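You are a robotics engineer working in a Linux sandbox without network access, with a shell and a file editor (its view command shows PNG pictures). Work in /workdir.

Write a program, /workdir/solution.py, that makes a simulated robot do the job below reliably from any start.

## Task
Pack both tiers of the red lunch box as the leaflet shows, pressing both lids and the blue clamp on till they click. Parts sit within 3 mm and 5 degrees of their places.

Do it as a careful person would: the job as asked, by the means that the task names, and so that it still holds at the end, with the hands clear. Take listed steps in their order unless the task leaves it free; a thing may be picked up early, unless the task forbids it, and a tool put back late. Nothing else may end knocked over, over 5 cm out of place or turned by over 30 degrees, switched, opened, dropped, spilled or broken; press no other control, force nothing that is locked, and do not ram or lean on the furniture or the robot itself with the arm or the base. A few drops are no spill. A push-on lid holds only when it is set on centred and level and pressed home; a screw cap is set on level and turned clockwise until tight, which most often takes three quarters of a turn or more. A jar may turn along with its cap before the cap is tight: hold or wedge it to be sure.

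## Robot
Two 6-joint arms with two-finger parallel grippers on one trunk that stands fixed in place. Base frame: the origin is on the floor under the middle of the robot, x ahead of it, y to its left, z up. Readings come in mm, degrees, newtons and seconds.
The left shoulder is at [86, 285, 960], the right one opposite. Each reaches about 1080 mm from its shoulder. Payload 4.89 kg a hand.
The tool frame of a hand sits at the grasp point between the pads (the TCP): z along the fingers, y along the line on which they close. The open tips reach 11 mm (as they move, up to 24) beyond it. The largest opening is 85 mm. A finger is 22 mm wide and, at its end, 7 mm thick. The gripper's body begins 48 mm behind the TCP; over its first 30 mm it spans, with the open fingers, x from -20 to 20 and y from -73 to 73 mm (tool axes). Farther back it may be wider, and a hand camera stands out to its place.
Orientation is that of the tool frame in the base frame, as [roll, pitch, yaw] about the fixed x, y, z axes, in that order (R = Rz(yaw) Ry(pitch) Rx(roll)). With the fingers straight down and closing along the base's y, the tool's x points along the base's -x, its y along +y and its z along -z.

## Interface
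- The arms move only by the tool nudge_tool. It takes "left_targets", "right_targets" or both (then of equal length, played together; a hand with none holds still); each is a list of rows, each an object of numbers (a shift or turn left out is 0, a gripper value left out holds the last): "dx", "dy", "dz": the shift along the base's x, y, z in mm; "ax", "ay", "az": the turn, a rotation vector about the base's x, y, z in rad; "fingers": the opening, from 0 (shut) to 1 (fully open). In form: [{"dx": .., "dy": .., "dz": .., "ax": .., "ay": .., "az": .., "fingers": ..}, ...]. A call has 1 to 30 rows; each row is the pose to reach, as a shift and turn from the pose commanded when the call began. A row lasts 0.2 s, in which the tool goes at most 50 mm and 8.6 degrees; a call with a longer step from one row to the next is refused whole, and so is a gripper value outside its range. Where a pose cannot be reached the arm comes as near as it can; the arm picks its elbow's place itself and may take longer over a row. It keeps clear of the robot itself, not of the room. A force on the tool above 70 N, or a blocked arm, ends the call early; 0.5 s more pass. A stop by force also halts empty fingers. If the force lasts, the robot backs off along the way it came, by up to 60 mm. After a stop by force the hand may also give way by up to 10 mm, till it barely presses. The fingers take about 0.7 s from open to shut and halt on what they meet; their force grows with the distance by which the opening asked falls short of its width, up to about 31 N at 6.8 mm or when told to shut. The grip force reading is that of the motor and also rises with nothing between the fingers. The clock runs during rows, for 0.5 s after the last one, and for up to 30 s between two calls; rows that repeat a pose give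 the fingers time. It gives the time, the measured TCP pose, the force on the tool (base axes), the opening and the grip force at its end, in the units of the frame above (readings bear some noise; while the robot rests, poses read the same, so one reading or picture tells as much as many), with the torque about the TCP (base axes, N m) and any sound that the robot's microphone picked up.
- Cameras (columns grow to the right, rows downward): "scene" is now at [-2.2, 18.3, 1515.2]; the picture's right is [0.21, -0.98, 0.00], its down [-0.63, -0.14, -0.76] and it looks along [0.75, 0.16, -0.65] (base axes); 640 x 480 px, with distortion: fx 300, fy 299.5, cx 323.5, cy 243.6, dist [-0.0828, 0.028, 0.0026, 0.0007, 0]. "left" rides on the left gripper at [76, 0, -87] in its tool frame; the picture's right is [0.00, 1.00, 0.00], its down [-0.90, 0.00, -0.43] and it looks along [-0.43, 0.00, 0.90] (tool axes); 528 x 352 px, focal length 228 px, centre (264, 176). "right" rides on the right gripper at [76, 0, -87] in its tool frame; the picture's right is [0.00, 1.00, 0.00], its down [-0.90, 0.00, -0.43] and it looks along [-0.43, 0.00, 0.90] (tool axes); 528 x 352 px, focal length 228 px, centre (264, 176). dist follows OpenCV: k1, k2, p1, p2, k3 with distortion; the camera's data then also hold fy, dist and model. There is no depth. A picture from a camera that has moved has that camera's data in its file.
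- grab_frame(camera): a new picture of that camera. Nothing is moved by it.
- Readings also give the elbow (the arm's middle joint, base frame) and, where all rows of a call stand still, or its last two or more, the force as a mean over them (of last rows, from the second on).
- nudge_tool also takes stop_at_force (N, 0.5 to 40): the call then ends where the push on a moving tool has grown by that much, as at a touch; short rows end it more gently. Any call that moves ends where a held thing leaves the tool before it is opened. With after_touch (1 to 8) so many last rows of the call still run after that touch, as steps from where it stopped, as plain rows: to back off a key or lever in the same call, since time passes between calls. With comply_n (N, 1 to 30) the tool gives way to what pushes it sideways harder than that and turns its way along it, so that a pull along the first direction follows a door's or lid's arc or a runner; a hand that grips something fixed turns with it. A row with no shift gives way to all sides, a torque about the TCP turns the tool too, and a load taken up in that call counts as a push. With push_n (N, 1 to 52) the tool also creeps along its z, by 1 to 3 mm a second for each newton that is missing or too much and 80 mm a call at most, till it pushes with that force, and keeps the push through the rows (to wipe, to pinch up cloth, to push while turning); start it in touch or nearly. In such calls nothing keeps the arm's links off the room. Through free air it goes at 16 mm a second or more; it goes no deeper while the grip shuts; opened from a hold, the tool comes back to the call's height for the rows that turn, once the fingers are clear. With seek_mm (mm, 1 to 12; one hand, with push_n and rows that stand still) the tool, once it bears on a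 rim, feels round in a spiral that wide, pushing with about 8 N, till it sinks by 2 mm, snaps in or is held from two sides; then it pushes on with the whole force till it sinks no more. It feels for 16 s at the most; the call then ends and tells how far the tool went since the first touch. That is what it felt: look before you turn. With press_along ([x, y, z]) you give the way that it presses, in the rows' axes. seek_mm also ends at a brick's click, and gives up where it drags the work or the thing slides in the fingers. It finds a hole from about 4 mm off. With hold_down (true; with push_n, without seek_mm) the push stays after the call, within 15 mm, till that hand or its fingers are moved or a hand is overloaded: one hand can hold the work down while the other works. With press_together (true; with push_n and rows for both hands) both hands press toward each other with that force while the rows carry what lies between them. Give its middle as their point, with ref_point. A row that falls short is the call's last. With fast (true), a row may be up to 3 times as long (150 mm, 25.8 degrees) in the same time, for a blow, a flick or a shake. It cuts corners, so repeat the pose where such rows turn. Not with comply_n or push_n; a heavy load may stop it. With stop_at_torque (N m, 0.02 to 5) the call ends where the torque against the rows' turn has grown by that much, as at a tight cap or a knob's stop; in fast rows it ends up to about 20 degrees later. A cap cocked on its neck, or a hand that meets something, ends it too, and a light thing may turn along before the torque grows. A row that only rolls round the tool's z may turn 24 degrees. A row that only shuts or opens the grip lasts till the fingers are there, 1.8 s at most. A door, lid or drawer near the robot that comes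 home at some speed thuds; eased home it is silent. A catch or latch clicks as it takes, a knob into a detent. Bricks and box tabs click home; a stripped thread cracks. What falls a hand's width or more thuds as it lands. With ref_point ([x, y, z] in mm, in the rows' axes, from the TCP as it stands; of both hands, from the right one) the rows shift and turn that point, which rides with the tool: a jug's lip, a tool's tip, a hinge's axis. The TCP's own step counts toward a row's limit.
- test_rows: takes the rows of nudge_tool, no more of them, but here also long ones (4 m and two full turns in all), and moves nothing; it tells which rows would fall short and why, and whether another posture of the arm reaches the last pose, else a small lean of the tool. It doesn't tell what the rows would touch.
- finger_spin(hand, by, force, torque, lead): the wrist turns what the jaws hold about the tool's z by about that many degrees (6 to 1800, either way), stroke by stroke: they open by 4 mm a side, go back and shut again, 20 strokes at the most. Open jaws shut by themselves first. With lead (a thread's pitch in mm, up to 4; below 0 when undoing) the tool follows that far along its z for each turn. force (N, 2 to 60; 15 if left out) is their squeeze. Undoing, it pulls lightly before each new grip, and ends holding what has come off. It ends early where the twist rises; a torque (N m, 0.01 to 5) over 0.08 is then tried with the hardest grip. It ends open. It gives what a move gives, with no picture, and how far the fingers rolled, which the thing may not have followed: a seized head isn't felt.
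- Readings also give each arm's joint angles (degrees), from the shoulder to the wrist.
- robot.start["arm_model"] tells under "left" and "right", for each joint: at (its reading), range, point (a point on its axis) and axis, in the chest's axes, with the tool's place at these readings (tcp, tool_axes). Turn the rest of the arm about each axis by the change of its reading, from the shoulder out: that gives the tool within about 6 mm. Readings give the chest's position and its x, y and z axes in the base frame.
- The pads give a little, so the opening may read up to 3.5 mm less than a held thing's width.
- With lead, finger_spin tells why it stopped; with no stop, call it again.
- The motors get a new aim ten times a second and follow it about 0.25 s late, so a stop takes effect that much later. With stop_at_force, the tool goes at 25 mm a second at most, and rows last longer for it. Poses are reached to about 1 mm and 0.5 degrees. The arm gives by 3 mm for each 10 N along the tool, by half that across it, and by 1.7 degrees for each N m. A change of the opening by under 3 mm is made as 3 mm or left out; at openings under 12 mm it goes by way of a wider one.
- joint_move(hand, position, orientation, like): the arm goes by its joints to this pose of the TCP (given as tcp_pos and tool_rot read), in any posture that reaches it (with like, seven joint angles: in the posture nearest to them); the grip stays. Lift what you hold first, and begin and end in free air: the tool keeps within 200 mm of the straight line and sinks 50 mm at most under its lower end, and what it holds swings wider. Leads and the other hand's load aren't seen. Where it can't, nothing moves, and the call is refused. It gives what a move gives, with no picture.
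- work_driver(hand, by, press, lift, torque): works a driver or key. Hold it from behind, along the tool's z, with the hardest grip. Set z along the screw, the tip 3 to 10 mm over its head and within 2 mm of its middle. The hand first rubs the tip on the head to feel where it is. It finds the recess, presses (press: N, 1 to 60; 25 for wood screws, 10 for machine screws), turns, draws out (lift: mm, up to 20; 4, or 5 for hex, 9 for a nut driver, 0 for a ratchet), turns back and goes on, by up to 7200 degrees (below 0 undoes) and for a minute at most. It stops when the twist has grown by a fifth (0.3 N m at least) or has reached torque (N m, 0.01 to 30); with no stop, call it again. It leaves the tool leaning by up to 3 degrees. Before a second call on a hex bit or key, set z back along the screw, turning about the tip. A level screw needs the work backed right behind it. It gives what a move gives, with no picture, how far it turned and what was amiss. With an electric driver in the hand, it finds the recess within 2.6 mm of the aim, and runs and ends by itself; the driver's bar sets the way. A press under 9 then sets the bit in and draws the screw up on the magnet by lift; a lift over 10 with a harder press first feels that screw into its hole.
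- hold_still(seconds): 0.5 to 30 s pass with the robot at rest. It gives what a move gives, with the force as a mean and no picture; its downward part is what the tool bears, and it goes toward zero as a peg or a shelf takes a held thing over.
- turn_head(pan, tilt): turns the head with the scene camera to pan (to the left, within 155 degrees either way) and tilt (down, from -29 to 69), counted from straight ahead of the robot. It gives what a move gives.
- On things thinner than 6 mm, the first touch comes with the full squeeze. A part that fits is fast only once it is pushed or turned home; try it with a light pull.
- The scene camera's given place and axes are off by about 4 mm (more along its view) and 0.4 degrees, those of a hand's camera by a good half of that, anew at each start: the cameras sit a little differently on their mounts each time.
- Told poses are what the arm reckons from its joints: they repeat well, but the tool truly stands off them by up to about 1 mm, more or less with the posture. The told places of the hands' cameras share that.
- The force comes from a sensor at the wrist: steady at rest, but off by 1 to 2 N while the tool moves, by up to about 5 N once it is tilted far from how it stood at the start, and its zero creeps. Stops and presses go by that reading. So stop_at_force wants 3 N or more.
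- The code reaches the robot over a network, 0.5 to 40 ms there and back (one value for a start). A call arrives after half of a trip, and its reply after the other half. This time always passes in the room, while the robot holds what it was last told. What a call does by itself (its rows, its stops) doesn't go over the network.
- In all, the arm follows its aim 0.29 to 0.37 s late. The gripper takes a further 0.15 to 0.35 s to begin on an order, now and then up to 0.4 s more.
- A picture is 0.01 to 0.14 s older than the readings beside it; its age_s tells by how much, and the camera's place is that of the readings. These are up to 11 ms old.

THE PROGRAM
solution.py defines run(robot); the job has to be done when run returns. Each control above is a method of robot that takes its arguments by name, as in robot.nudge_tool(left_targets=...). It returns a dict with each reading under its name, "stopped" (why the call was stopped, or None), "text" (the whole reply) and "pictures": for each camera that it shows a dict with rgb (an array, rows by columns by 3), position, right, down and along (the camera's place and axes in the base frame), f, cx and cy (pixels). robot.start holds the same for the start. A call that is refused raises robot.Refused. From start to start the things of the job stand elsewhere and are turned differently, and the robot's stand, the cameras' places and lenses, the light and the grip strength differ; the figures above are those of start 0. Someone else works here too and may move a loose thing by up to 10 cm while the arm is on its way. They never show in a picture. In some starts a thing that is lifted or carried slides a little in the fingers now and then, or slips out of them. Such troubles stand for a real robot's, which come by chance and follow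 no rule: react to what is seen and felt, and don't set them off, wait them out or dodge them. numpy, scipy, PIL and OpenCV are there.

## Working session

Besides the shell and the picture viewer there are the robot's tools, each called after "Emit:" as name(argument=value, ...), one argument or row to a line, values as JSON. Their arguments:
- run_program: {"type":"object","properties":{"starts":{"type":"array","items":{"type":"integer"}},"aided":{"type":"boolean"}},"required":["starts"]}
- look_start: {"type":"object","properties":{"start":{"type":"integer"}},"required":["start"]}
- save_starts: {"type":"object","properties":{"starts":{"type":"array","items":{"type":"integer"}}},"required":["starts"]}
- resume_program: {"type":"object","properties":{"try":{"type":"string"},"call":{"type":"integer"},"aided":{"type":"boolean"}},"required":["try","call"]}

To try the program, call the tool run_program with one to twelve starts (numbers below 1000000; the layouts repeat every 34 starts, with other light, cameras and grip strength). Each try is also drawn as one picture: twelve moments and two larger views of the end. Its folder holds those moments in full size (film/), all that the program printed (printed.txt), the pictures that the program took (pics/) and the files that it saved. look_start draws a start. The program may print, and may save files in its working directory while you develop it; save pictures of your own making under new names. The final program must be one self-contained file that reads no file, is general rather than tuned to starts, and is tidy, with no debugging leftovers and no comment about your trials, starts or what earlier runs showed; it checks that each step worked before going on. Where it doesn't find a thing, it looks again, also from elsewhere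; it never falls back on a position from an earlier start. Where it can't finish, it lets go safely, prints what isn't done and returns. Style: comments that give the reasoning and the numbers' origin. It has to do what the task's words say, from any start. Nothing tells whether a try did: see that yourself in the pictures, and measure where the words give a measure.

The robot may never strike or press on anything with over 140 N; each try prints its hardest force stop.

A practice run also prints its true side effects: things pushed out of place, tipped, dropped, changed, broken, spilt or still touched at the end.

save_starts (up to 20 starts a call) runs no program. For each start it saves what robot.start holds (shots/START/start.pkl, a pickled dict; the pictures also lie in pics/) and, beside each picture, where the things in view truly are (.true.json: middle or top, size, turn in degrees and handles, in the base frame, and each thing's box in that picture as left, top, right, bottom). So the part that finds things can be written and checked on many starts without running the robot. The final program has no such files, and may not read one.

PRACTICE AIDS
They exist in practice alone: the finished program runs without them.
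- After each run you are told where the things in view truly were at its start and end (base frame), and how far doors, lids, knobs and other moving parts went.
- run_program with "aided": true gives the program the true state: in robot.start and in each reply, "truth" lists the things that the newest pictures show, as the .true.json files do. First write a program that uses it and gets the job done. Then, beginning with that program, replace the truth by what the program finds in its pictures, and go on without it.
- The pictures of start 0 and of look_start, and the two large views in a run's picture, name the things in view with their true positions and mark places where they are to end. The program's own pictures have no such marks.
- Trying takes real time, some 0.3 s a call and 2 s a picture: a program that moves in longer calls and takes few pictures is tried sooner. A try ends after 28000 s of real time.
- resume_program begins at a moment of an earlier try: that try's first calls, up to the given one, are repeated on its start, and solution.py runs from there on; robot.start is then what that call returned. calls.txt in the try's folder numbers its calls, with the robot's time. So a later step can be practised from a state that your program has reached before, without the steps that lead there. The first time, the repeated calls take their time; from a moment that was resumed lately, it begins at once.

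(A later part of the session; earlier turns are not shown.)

View /workdir/tmp/a.png

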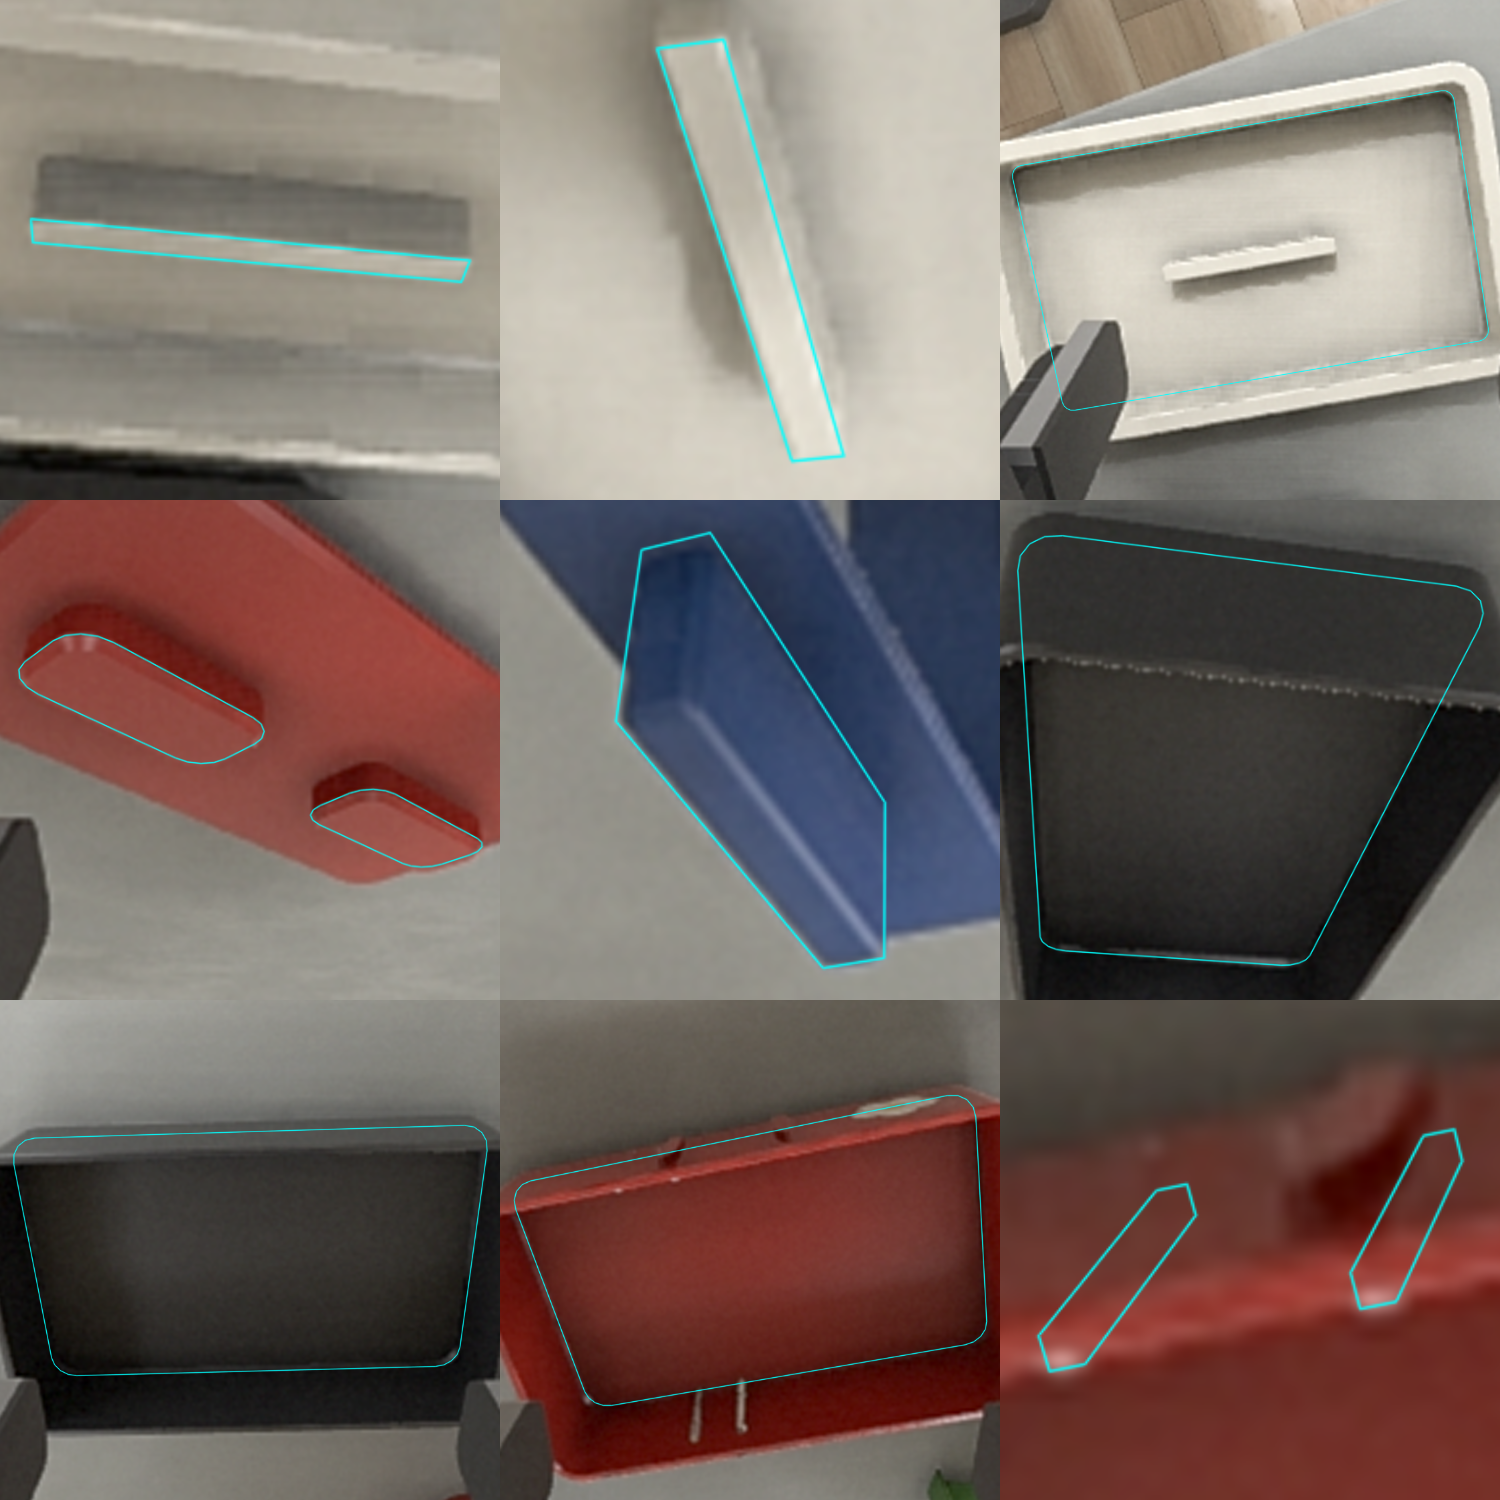

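```bash
cd /workdir; ls; ls dev tmp runs; cat dev/explib.py; cat dev/meas.py
```

```text
dev
pics
runs
shots
solution.py
start0
tmp
dev:
explib.py
m1.py
m2.py
meas.py

runs:
002_start1
004_start28
005_start28
006_start28
007_start28
008_start34
008_start35
008_start36
008_start37
008_start38
008_start39
008_start40
008_start41
008_start42
008_start43
008_start44
008_start45

tmp:
a.png
b.png
c.png
d.png
geo.py
leaf.py
leaf2.py
leaf3.py
leaf4.py
leafH.pkl
mont.py
mont0.png
mont1.png
mont2.png
panel1.png
panel10.png
panel11.png
panel12.png
panel13.png
panel2.png
panel3.png
panel4.png
panel5.png
panel6.png
panel7.png
panel8.png
panel9.png
show.py
tab.py
x.pkl
import numpy as np, cv2, pickle, time
from scipy.spatial.transform import Rotation as Rot
CAM_P=np.array([76,0,-87.]); 
def rpy(a): return Rot.from_euler('xyz',a,degrees=True).as_matrix()
def down(yaw):
    # tool x points along heading yaw (deg), z down
    return rpy([180,0,yaw])
class Arm:
    def __init__(s,robot,side):
        s.r=robot; s.side=side; s.take(robot.start); s.P=s.p.copy(); s.R=s.Rm.copy()
    def take(s,rep):
        s.rep=rep; s.p=np.array(rep[s.side+'_tcp_pos'],float); s.Rm=rpy(rep[s.side+'_tool_rot'])
        s.F=np.array(rep[s.side+'_contact_force']); s.w=rep[s.side+'_width']; s.g=rep[s.side+'_grasp_force']
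    def rows(s,P,R,step=45,ang=8,fingers=None):
        d=P-s.P; rv=Rot.from_matrix(R@s.R.T).as_rotvec()
        n=int(max(1,np.ceil(np.linalg.norm(d)/step),np.ceil(np.degrees(np.linalg.norm(rv))/ang)))
        out=[]
        for i in range(1,n+1):
            a=d*i/n; b=rv*i/n
            row=dict(dx=a[0],dy=a[1],dz=a[2],ax=b[0],ay=b[1],az=b[2])
            if fingers is not None: row['fingers']=fingers
            out.append({k:float(v) for k,v in row.items()})
        return out
    def go(s,P=None,R=None,step=45,ang=8,fingers=None,hold=0,**kw):
        P=s.P if P is None else np.array(P,float); R=s.R if R is None else R
        rows=s.rows(P,R,step,ang,fingers)
        if len(rows)+hold>30:
            rv=Rot.from_matrix(R@s.R.T).as_rotvec()
            s.go((P+s.P)/2,Rot.from_rotvec(rv/2).as_matrix()@s.R,step,ang,fingers,**kw)
            return s.go(P,R,step,ang,fingers,hold,**kw)
        rows+= [rows[-1]]*hold
        rep=s.r.nudge_tool(**{s.side+'_targets':rows},**kw); s.take(rep)
        err=np.linalg.norm(s.p-P)
        if rep['stopped'] or err>3:
            print('  go',s.side,'stopped',rep['stopped'],'err',(s.p-P).round(1)); s.P=s.p.copy(); s.R=s.Rm.copy()
        else: s.P=P.copy(); s.R=R.copy()
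        return rep
    def pic(s,name=None):
        rep=s.r.grab_frame(camera=s.side); p=rep['pictures'][s.side]
        if name:
            q=dict(p); q['tcp']=s.p; q['R']=s.Rm; q['truth']=rep.get('truth'); q['w']=s.w
            pickle.dump(q,open(name+'.pkl','wb'))
        return p
def ik(side,P,R):
    s=1 if side=='left' else -1
    base=np.array([60,420.*s,960]); z=R[:,2]
    W=P-242*z-base; r=np.hypot(W[0],W[1])
    psi=np.arctan2(W[1],W[0])+s*np.arcsin(134/r)
    u=np.array([np.cos(psi),np.sin(psi),0]); n=np.array([-np.sin(psi),np.cos(psi),0])
    d5=np.cross(z,n); d5/=np.linalg.norm(d5)
    J=W-100*d5; a,h=J@u,J[2]; D=np.hypot(a,h)
    x0=-d5; y0=np.cross(z,x0)
    q7=-s*np.degrees(np.arctan2(R[:,0]@y0,R[:,0]@x0))
    return dict(D=D,psi=np.degrees(psi),q7=q7,J4=J+base,W=W+base,q6=np.degrees(np.arccos(z@n)))
def look_pose(side,T,dist,head,pitch):
    # camera axis has heading `head`, and is `pitch` deg off vertical
    R=Rot.from_euler('z',head,degrees=True).as_matrix()@Rot.from_euler('y',-(pitch-25.5),degrees=True).as_matrix()@down(180)
    al=R@np.array([-0.4305,0,0.9026])
    return np.array(T,float)-al*dist-R@CAM_P,R
def okpose(side,P,R):
    k=ik(side,P,R); return k['D']<810 and abs(k['q7'])<168 and k['J4'][2]>880
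def safe_go(A,P,R,zs=930):
    # up, across (rolling the way the wrist allows), down
    def lim(P,R):
        P=P.copy()
        while ik(A.side,P,R)['D']>805: P[0]-=5
        return P
    A.go(lim(np.array([A.P[0],A.P[1],max(zs,A.P[2])]),A.R))
    q0=ik(A.side,A.P,A.R)['q7']; q1=ik(A.side,P,R)['q7']
    P1=lim(np.array([P[0],P[1],max(zs,P[2])]),R)
    if abs(q0-q1)>120:
        sg=1 if A.side=='left' else -1
        Rm=A.R@Rot.from_euler('z',-sg*(q1-q0)/2,degrees=True).as_matrix()
        A.go(lim((A.P+P1)/2,Rm),Rm)
    A.go(P1,R); return A.go(P,R,hold=1,step=35)
def tip(w): return np.sqrt(57.5**2-(w/2-5.7)**2)-33
def best_down(side,P,yaw):
    c=[down(yaw),down(yaw+180)]
    return min(c,key=lambda R:abs(ik(side,np.array(P,float),R)['q7']))
def fing(A,w,hold=2):
    r=A.go(fingers=float(np.clip(w/85,0,1)),hold=hold); return r
# development only: parametric multi-view fit to measure the parts
import numpy as np, cv2, pickle, glob
from scipy.spatial.transform import Rotation as Rot
from scipy.optimize import least_squares
def rr(L,W,r,zs,n=5,c=(0,0)):
    o=[]
    for z in np.atleast_1d(zs):
      for sx,sy,a0 in [(1,1,0),(-1,1,90),(-1,-1,180),(1,-1,270)]:
        for a in np.radians(np.linspace(a0,a0+90,n)): o.append([c[0]+sx*(L/2-r)+r*np.cos(a),c[1]+sy*(W/2-r)+r*np.sin(a),z])
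    return np.array(o)
def bx(x0,x1,y0,y1,z0,z1): return np.array([[x,y,z] for x in (x0,x1) for y in (y0,y1) for z in (z0,z1)],float)
def cam(p,e):
    M=np.array([p['right'],p['down'],p['along']]); 
    return Rot.from_rotvec(e[:3]/200).as_matrix()@M, np.array(p['position'])+M.T@e[3:6]
def proj(p,e,X):
    M,o=cam(p,e); Y=(X-o)@M.T; f=p['f']*(1+(e[6]/200 if len(e)>6 else 0))
    return Y[:,:2]/Y[:,2:]*f+[p['cx']-.5,p['cy']-.5]
def place(X,q): return X@Rot.from_euler('z',q[2],degrees=True).as_matrix().T+[q[0],q[1],730]
def fmask(ps):
    g=np.percentile(np.array([p['rgb'].mean(2) for p in ps]),85,axis=0)
    return cv2.erode((g>105).astype(np.uint8),np.ones((7,7)))
def sil(p,e,pieces,mask):
    # samples as (piece, i, j, t), normals
    uvs=[proj(p,e,X) for X in pieces]; hs=[cv2.convexHull(u.astype(np.float32),returnPoints=False)[:,0] for u in uvs]
    S=[];N=[];U=[]; off=np.cumsum([0]+[len(X) for X in pieces])
    for k,(u,h) in enumerate(zip(uvs,hs)):
        c=u[h].mean(0)
        for i,j in zip(h,np.roll(h,-1)):
            d=u[j]-u[i]; l=np.linalg.norm(d)
            if l<1.5: continue
            n=np.array([d[1],-d[0]])/l
            if n@(u[i]-c)<0: n=-n
            m=max(1,int(l/3))
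            for t in (np.arange(m)+.5)/m:
                q=u[i]+t*d
                if not(5<q[0]<522 and 5<q[1]<346) or not mask[int(q[1]),int(q[0])]: continue
                if any(kk!=k and cv2.pointPolygonTest(uvs[kk][hs[kk]].astype(np.float32),tuple(q+n*2),True)>-1 for kk in range(len(pieces))): continue
                S.append((off[k]+i,off[k]+j,t));N.append(n);U.append(q)
    return np.array(S),np.array(N),np.array(U)
def edge(p,U,N,K,wl):
    t=np.arange(-K-1,K+1.01,.5); im=p['rgb'].astype(np.float32); T=N[:,::-1]*[1,-1]
    C=0
    for s in (-1,0,1):
        Q=(U[:,None]+t[None,:,None]*N[:,None]+s*T[:,None]).astype(np.float32)
        C=C+cv2.remap(im,Q[...,0],Q[...,1],cv2.INTER_LINEAR)/3
    D=C[:,2:]-C[:,:-2]; t=t[1:-1]
    G=np.sqrt(wl*D.mean(2)**2+(D[...,0]-D[...,1])**2+(D[...,:2].mean(2)-D[...,2])**2)
    i=np.argmax((G*np.exp(-.5*(t/K)**2))[:,1:-1],1)+1; r=np.arange(len(U)); a,b,c=G[r,i-1],G[r,i],G[r,i+1]
    ok=(b>=a)&(b>=c)&(b>6)
    return t[i]+.25*(a-c)/np.minimum(a-2*b+c,-1e-6)*ok,ok
def fit(jobs,x0,mask,Ks=(12,8,6,4,3,2,2,2),prior=None,verbose=True):
    # jobs: (pic, fn(x)->pieces in world, wl); x is a dict
    keys=[k for k in x0 if not k.startswith('_')]; x=dict(x0)
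    E=lambda x:np.array([x[f'e{i}'] for i in range(7)])
    for K in Ks:
        obs=[]
        for p,fn,wl in jobs:
            S,N,U=sil(p,E(x),fn(x),mask)
            if len(S)==0: continue
            d,ok=edge(p,U,N,K,wl); obs.append((p,fn,S[ok],N[ok],(U+N*d[:,None])[ok]))
        def res(v):
            y=dict(x); y.update(zip(keys,v)); o=[]; cache={}
            for p,fn,S,N,U in obs:
                if fn not in cache: cache[fn]=np.vstack(fn(y))
                V=cache[fn]; X=V[S[:,0].astype(int)]*(1-S[:,2:])+V[S[:,1].astype(int)]*S[:,2:]
                o.append(((proj(p,E(y),X)-U)*N).sum(1))
            return np.concatenate(o+[(v-np.array([x0[k] for k in keys]))*np.array([(prior or {}).get(k,.05) for k in keys])])
        r=least_squares(res,[x[k] for k in keys],loss='cauchy',f_scale=K/6,max_nfev=12); x.update(zip(keys,r.x))
    if verbose: print('n',len(r.fun),'mad',np.median(abs(r.fun)).round(3),' '.join(f'{k}={x[k]:.2f}' for k in keys))
    return x
def draw(p,e,pieces,S=3,loops=()):
    im=cv2.resize((255*(p['rgb']/255.)**.75).astype(np.uint8),None,fx=S,fy=S,interpolation=cv2.INTER_CUBIC); allu=[]
    for X in list(pieces)+list(loops):
        u=(proj(p,e,X)+.5)*S-.5; allu.append(u)
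        h=cv2.convexHull((u*16).astype(np.int32)); cv2.polylines(im,[h],True,(0,255,255),1,cv2.LINE_AA,4)
    return im,np.vstack(allu)
def sheet(items,out,cols=3,size=520):
    ims=[]
    for im,u in items:
        c=(u.min(0)+u.max(0))/2; h=(u.max(0)-u.min(0)).max()/2+20
        A=np.array([[size/2/h,0,size/2-c[0]*size/2/h],[0,size/2/h,size/2-c[1]*size/2/h]]); ims.append(cv2.warpAffine(im,A,(size,size),flags=cv2.INTER_AREA))
    while len(ims)%cols: ims.append(ims[0]*0)
    cv2.imwrite(out,np.vstack([np.hstack(ims[i:i+cols]) for i in range(0,len(ims),cols)])[:,:,::-1])
```

```bash
cd /workdir; cat tmp/leaf4.py; cat tmp/geo.py; cat tmp/show.py; cat tmp/tab.py; cat solution.py | tail -60
```

```text
import cv2,numpy as np,pickle
from scipy.optimize import minimize
from scipy.ndimage import map_coordinates
def rr(L,W,r,z,n=8):
    o=[]
    for sx,sy,a0 in [(1,1,0),(-1,1,90),(-1,-1,180),(1,-1,270)]:
        for a in np.radians(np.linspace(a0,a0+90,n)): o.append([sx*(L/2-r)+r*np.cos(a),sy*(W/2-r)+r*np.sin(a),z])
    return np.array(o)
def proj(X,q):
    u0,v0,s,a,e=q[:5]; a=np.radians(a); e=np.radians(e); X=np.array(X,float)
    return np.stack([u0+s*(X[...,0]*np.cos(a)+X[...,1]*np.sin(a)), v0+s*((X[...,0]*np.sin(a)-X[...,1]*np.cos(a))*np.sin(e)-X[...,2]*np.cos(e))],-1)
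def hull(P,n=300):
    h=cv2.convexHull(P.astype(np.float32))[:,0].astype(float); h=np.vstack([h,h[:1]])
    d=np.r_[0,np.cumsum(np.linalg.norm(np.diff(h,axis=0),axis=1))]; t=np.linspace(0,d[-1],n)
    return np.c_[np.interp(t,d,h[:,0]),np.interp(t,d,h[:,1])]
if __name__=='__main__':
  out={}
  for n,q0 in [(1,[415,590,3.85,18,52,12,46]),(2,[415,600,3.85,18,52,12,46]),(3,[415,600,3.85,18,52,12,46]),(7,[415,640,3.5,18,52,12,90]),(8,[415,640,3.5,18,52,12,90]),(9,[415,645,3.5,18,52,12,90])]:
    g=cv2.imread(f'tmp/panel{n}.png').astype(float)[:,:,2]
    q=np.array(q0,float)
    for sg in [10,5,2.5]:
        G=cv2.GaussianBlur(g,(0,0),sg)-cv2.GaussianBlur(g,(0,0),sg*1.6)
        if n==1: G=-np.hypot(*np.gradient(cv2.GaussianBlur(g,(0,0),sg)))
        def f(q):
            h=hull(proj(np.vstack([rr(172,104,q[5],0),rr(172,104,q[5],q[6])]),q))
            return map_coordinates(G,[h[:,1],h[:,0]],order=1).mean()
        q=minimize(f,q,method='Nelder-Mead',options=dict(maxiter=3000,xatol=1e-3,initial_simplex=np.vstack([q,q+np.diag([5,5,.05,.5,1,1,2])]))).x
    print(n,q.round(2)); out[n]=q
import numpy as np, cv2, pickle
def ray(p,u,v):
    if 'dist' in p:
        K=np.array([[p['f'],0,p['cx']],[0,p.get('fy',p['f']),p['cy']],[0,0,1.]])
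        x,y=cv2.undistortPoints(np.array([[[u,v]]],float),K,np.array(p['dist']))[0,0]
    else: x,y=(u-p['cx'])/p['f'],(v-p['cy'])/p['f']
    return x*np.array(p['right'])+y*np.array(p['down'])+np.array(p['along'])
def hit(p,u,v,z):
    r=ray(p,u,v); o=np.array(p['position']); return o+r*(z-o[2])/r[2]
def load(s): return pickle.load(open(f'/workdir/shots/{s}/start.pkl','rb'))
import pickle,cv2,numpy as np,glob,sys
def show(files,out,cols=3,scale=1.0,crop=None,gamma=1.0):
    ims=[]
    for f in files:
        im=pickle.load(open(f,'rb'))['rgb'] if f.endswith('pkl') else cv2.imread(f)[:,:,::-1]
        if crop: im=im[crop[1]:crop[3],crop[0]:crop[2]]
        im=(255*(im/255.)**gamma).astype(np.uint8)
        im=cv2.resize(im,None,fx=scale,fy=scale,interpolation=cv2.INTER_CUBIC)
        cv2.putText(im,f.split('/')[-1][:-4],(4,14),0,.5,(255,255,0),1); ims.append(im)
    while len(ims)%cols: ims.append(ims[0]*0)
    cv2.imwrite(out,np.vstack([np.hstack(ims[i:i+cols]) for i in range(0,len(ims),cols)])[:,:,::-1])
import json, collections
allr=collections.defaultdict(list)
for s in range(34):
    seen={}
    for c in ['scene','left','right']:
        for t in json.load(open(f'shots/{s}/pics/000_{c}.true.json'))['things']:
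            seen[(t['name'],tuple(t.get('centre',t.get('top',[]))))]=t
    for k,t in seen.items(): allr[k[0]].append((s,t))
for n,l in allr.items():
    print('==',n,len(l),set(tuple(t['size']) for s,t in l), set(k for s,t in l for k in t))
    print('; '.join(f"{s}:{[int(v) for v in t['centre']]} y{int(t['yaw'])} t{t['tilt']}".replace(', ',',') for s,t in l))
    base=np.array([60,420.*s,960]); z=R[:,2]
    W=P-242*z-base; r=np.hypot(W[0],W[1])
    psi=np.arctan2(W[1],W[0])+s*np.arcsin(134/r)
    u=np.array([np.cos(psi),np.sin(psi),0]); n=np.array([-np.sin(psi),np.cos(psi),0])
    d5=np.cross(z,n); d5/=np.linalg.norm(d5)
    J=W-100*d5; a,h=J@u,J[2]; D=np.hypot(a,h)
    x0=-d5; y0=np.cross(z,x0)
    q7=-s*np.degrees(np.arctan2(R[:,0]@y0,R[:,0]@x0))
    return dict(D=D,psi=np.degrees(psi),q7=q7,J4=J+base,W=W+base,q6=np.degrees(np.arccos(z@n)))
def look_pose(side,T,dist,head,pitch):
    # camera axis has heading `head`, and is `pitch` deg off vertical
    R=Rot.from_euler('z',head,degrees=True).as_matrix()@Rot.from_euler('y',-(pitch-25.5),degrees=True).as_matrix()@down(180)
    al=R@np.array([-0.4305,0,0.9026])
    return np.array(T,float)-al*dist-R@CAM_P,R
def okpose(side,P,R):
    k=ik(side,P,R); return k['D']<810 and abs(k['q7'])<168 and k['J4'][2]>880
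def safe_go(A,P,R,zs=930):
    # up, across (rolling the way the wrist allows), down
    def lim(P,R):
        P=P.copy()
        while ik(A.side,P,R)['D']>805: P[0]-=5
        return P
    A.go(lim(np.array([A.P[0],A.P[1],max(zs,A.P[2])]),A.R))
    q0=ik(A.side,A.P,A.R)['q7']; q1=ik(A.side,P,R)['q7']
    P1=lim(np.array([P[0],P[1],max(zs,P[2])]),R)
    if abs(q0-q1)>120:
        sg=1 if A.side=='left' else -1
        Rm=A.R@Rot.from_euler('z',-sg*(q1-q0)/2,degrees=True).as_matrix()
        A.go(lim((A.P+P1)/2,Rm),Rm)
    A.go(P1,R); return A.go(P,R,hold=1,step=35)
def tip(w): return np.sqrt(57.5**2-(w/2-5.7)**2)-33
def best_down(side,P,yaw):
    c=[down(yaw),down(yaw+180)]
    return min(c,key=lambda R:abs(ik(side,np.array(P,float),R)['q7']))
def fing(A,w,hold=2):
    r=A.go(fingers=float(np.clip(w/85,0,1)),hold=hold); return r
def cam_pose(C,head,pitch):
    P,R=look_pose('left',[0,0,0],0,head,pitch); return P+np.array(C,float),R
SURVEY=[(780,440,90,25),(780,230,90,25),(740,30,80,25),(700,120,10,30),(540,110,0,30),(560,450,0,30),(720,430,0,30),(780,560,-90,25),(780,300,-90,25),(720,80,-70,30)]
def run(robot):
    L=Arm(robot,'left'); Rr=Arm(robot,'right')
    safe_go(L,np.array([450,560,1050.]),down(180)); safe_go(Rr,np.array([450,-560,1050.]),down(180))
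    p=robot.grab_frame(camera='scene'); q=p['pictures']['scene']; q['truth']=p['truth']; pickle.dump(q,open('scene.pkl','wb'))
    T=p['truth']
    for A,s in ((L,1),(Rr,-1)):
        for i,(x,y,h,pt) in enumerate(SURVEY):
            P,R=cam_pose([x,s*y,1050],s*h,pt)
            if not okpose(A.side,P,R): print('skip',i,ik(A.side,P,R)); continue
            safe_go(A,P,R,900); A.pic(f'sv_{A.side}_{i}')
        for n,t in enumerate(T):
            if t['tilt']>0 and (t['centre'][1]>0)==(s>0):
                k=0
                az=np.degrees(np.arctan2(t['centre'][1]-420*s,t['centre'][0]-60))
                for h,pt in [(-50,35),(0,25),(50,35)]:
                    for extra in range(0,30,3):
                        P,R=look_pose(A.side,t['centre'],175,az+h,pt+extra)
                        if okpose(A.side,P,R):
                            if P[2]>795: safe_go(A,P,R,880); A.pic(f'cl_{n}_{k}'); k+=1
                            break
        safe_go(A,np.array([450,560*s,1050.]),down(180))
```

View /workdir/start0/pics/000_scene.png

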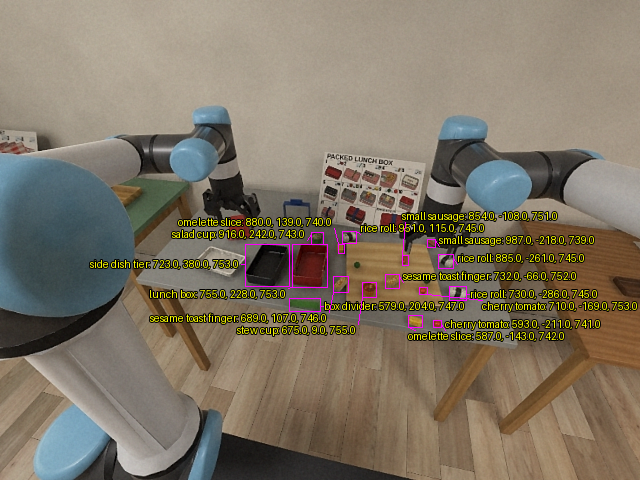

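```bash
cd /workdir; python -c "
import cv2,numpy as np
ims=[cv2.imread(f'tmp/panel{n}.png')[100:,:] for n in (2,3,4,5,7,8,9,10,11)]
ims=[cv2.resize(i,None,fx=.7,fy=.7,interpolation=cv2.INTER_AREA) for i in ims]
cv2.imwrite('tmp/a.png',np.vstack([np.hstack(ims[i:i+3]) for i in (0,3,6)]))
"; cat tmp/leaf3.py; cat dev/m2.py
```

```text
import sys; sys.path.insert(0,'tmp')
from leaf import *
Hs=pickle.load(open('tmp/leafH.pkl','rb'))
S=10
def panel(x0,y0,w=84,h=90):
    T=np.array([[1/S,0,x0],[0,1/S,y0],[0,0,1]]); sz=(w*S,h*S)
    L=[]
    for i,(f,p) in enumerate(zip(fs,ps)):
        hh=Hs[i]@T; mk=masks['left' if 'left' in f else 'right']
        m=cv2.warpPerspective(mk,hh,sz,flags=cv2.WARP_INVERSE_MAP)
        if m.mean()<.6: continue
        L.append([hh,p['rgb'].astype(np.float32),mk,m.mean()])
    def warp(im,hh): return cv2.warpPerspective(im,hh,sz,flags=cv2.WARP_INVERSE_MAP|cv2.INTER_CUBIC)
    def avg(ims):
        acc=0;wt=0
        for im,(hh,_,mk,_) in zip(ims,L):
            m=cv2.GaussianBlur(cv2.erode(cv2.warpPerspective(mk,hh,sz,flags=cv2.WARP_INVERSE_MAP),np.ones((25,25))).astype(np.float32),(0,0),5)[...,None]
            acc=acc+warp(im,hh)*m; wt=wt+m
        return acc/np.maximum(wt,1e-3)
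    ref=avg([l[1] for l in L])
    for l in L:
        m=cv2.warpPerspective(l[2],l[0],sz,flags=cv2.WARP_INVERSE_MAP)
        a=cv2.resize(ref.mean(2),None,fx=.5,fy=.5,interpolation=cv2.INTER_AREA); b=cv2.resize(warp(l[1],l[0]).mean(2),None,fx=.5,fy=.5,interpolation=cv2.INTER_AREA)
        hp=lambda z:z-cv2.GaussianBlur(z,(0,0),10)
        try:
            _,W=cv2.findTransformECC(hp(a),hp(b),np.eye(2,3,dtype=np.float32),cv2.MOTION_AFFINE,(3,30,1e-5),cv2.erode(m[::2,::2].copy(),np.ones((25,25))),3)
            W=np.vstack([W,[0,0,1]]); W[:2,2]*=2; l[0]=l[0]@W
        except Exception as e: pass
    ref=avg([l[1] for l in L])
    # Richardson-Lucy sharpening
    est=ref+1; G=lambda z:cv2.GaussianBlur(z,(0,0),3.0)
    for k in range(12): est=est*G((ref+1)/np.maximum(G(est),1))
    white=np.percentile(est.reshape(-1,3),85,axis=0)
    print(len(L))
    return np.clip((np.clip(est/white,0,2))**.8*245,0,255).astype(np.uint8)
for n in range(1,12):
    r,c=divmod(n-1,5)
    cv2.imwrite(f'tmp/panel{n}.png',panel(29+80.4*c,34+88*r)[:,:,::-1])
cv2.imwrite(f'tmp/panel12.png',panel(29+80.4+30,34+88*2,100)[:,:,::-1])
cv2.imwrite(f'tmp/panel13.png',panel(29+80.4*3+20,34+88*2,120)[:,:,::-1])
from meas import *
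d='../runs/006_start28/'
G={n:[pickle.load(open(f,'rb')) for f in sorted(glob.glob(d+n+'_*.pkl'))] for n in ['white','red','clamp','tier','box','div']}
mask=fmask(sum(G.values(),[]))
x=pickle.load(open('../tmp/x.pkl','rb')); E=np.array([x[f'e{i}'] for i in range(7)])
Q=lambda x,n:(x[n+'x'],x[n+'y'],x[n+'a'])
def sub(new,J,Ks=(4,3,2,2,1.5)):
    y={('_'+k if k[0]!='e' or k in new else k):v for k,v in x.items() if k[0]=='e'}; y.update(new)
    y=fit(J,y,mask,Ks,{f'e{i}':1000 for i in range(7)},False); print({k:round(float(y[k]),2) for k in new}); return y
out=[]
def do(n,c,new,f,views,wl=1,**k):
    fn=lambda y:[place(P,Q(x,c)) for P in f(y)]
    y=sub(new,[(p,fn,wl) for p in G[n]],**k)
    for v in views: out.append(draw(G[n][v],E,fn(y),4))
do('white','w',dict(L=56,W=5,z=12.),lambda y:[bx(-y['L']/2,y['L']/2,-y['W']/2,y['W']/2,y['z'],y['z']+.01)],[3,5])
do('white','w',dict(L=157,W=89,z=21.,r=5),lambda y:[rr(y['L'],y['W'],y['r'],y['z'])],[])
do('white','w',dict(L=157,W=89,z=3.,r=5),lambda y:[rr(y['L'],y['W'],y['r'],y['z'])],[2])
do('red','r',dict(L=52,W=26,z=17.,c=42.,r=7),lambda y:[rr(y['L'],y['W'],y['r'],y['z'],c=(s*y['c'],0)) for s in (1,-1)],[3])
do('clamp','c',dict(L=50,W=8,z=112.),lambda y:[bx(-y['W']/2,y['W']/2,-y['L']/2,y['L']/2,95,y['z'])],[3])
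do('tier','t',dict(z=9.),lambda y:[rr(166,98,9,y['z'])],[3,0],Ks=(3,2,2))
do('box','b',dict(z=3.),lambda y:[rr(166,98,9,y['z'])],[3],Ks=(3,2,2))
for s,vs in ((1,[1,2]),(-1,[3,4])):
    fn=lambda y:[place(bx(c-1,c+1,s*47,s*49,3,y['z']),Q(x,'b')) for c in (y['a'],y['b'])]
    Gs=[G['box'][v] for v in vs]+([G['box'][0]] if s==1 else [G['box'][5]])
    y=sub(dict(a=17.,b=34.,z=37.),[(p,fn,1) for p in Gs],(3,2,2,1.5))
out.append(draw(G['box'][3],E,fn(y),8))
sheet(out,'../tmp/a.png',3,500)
```

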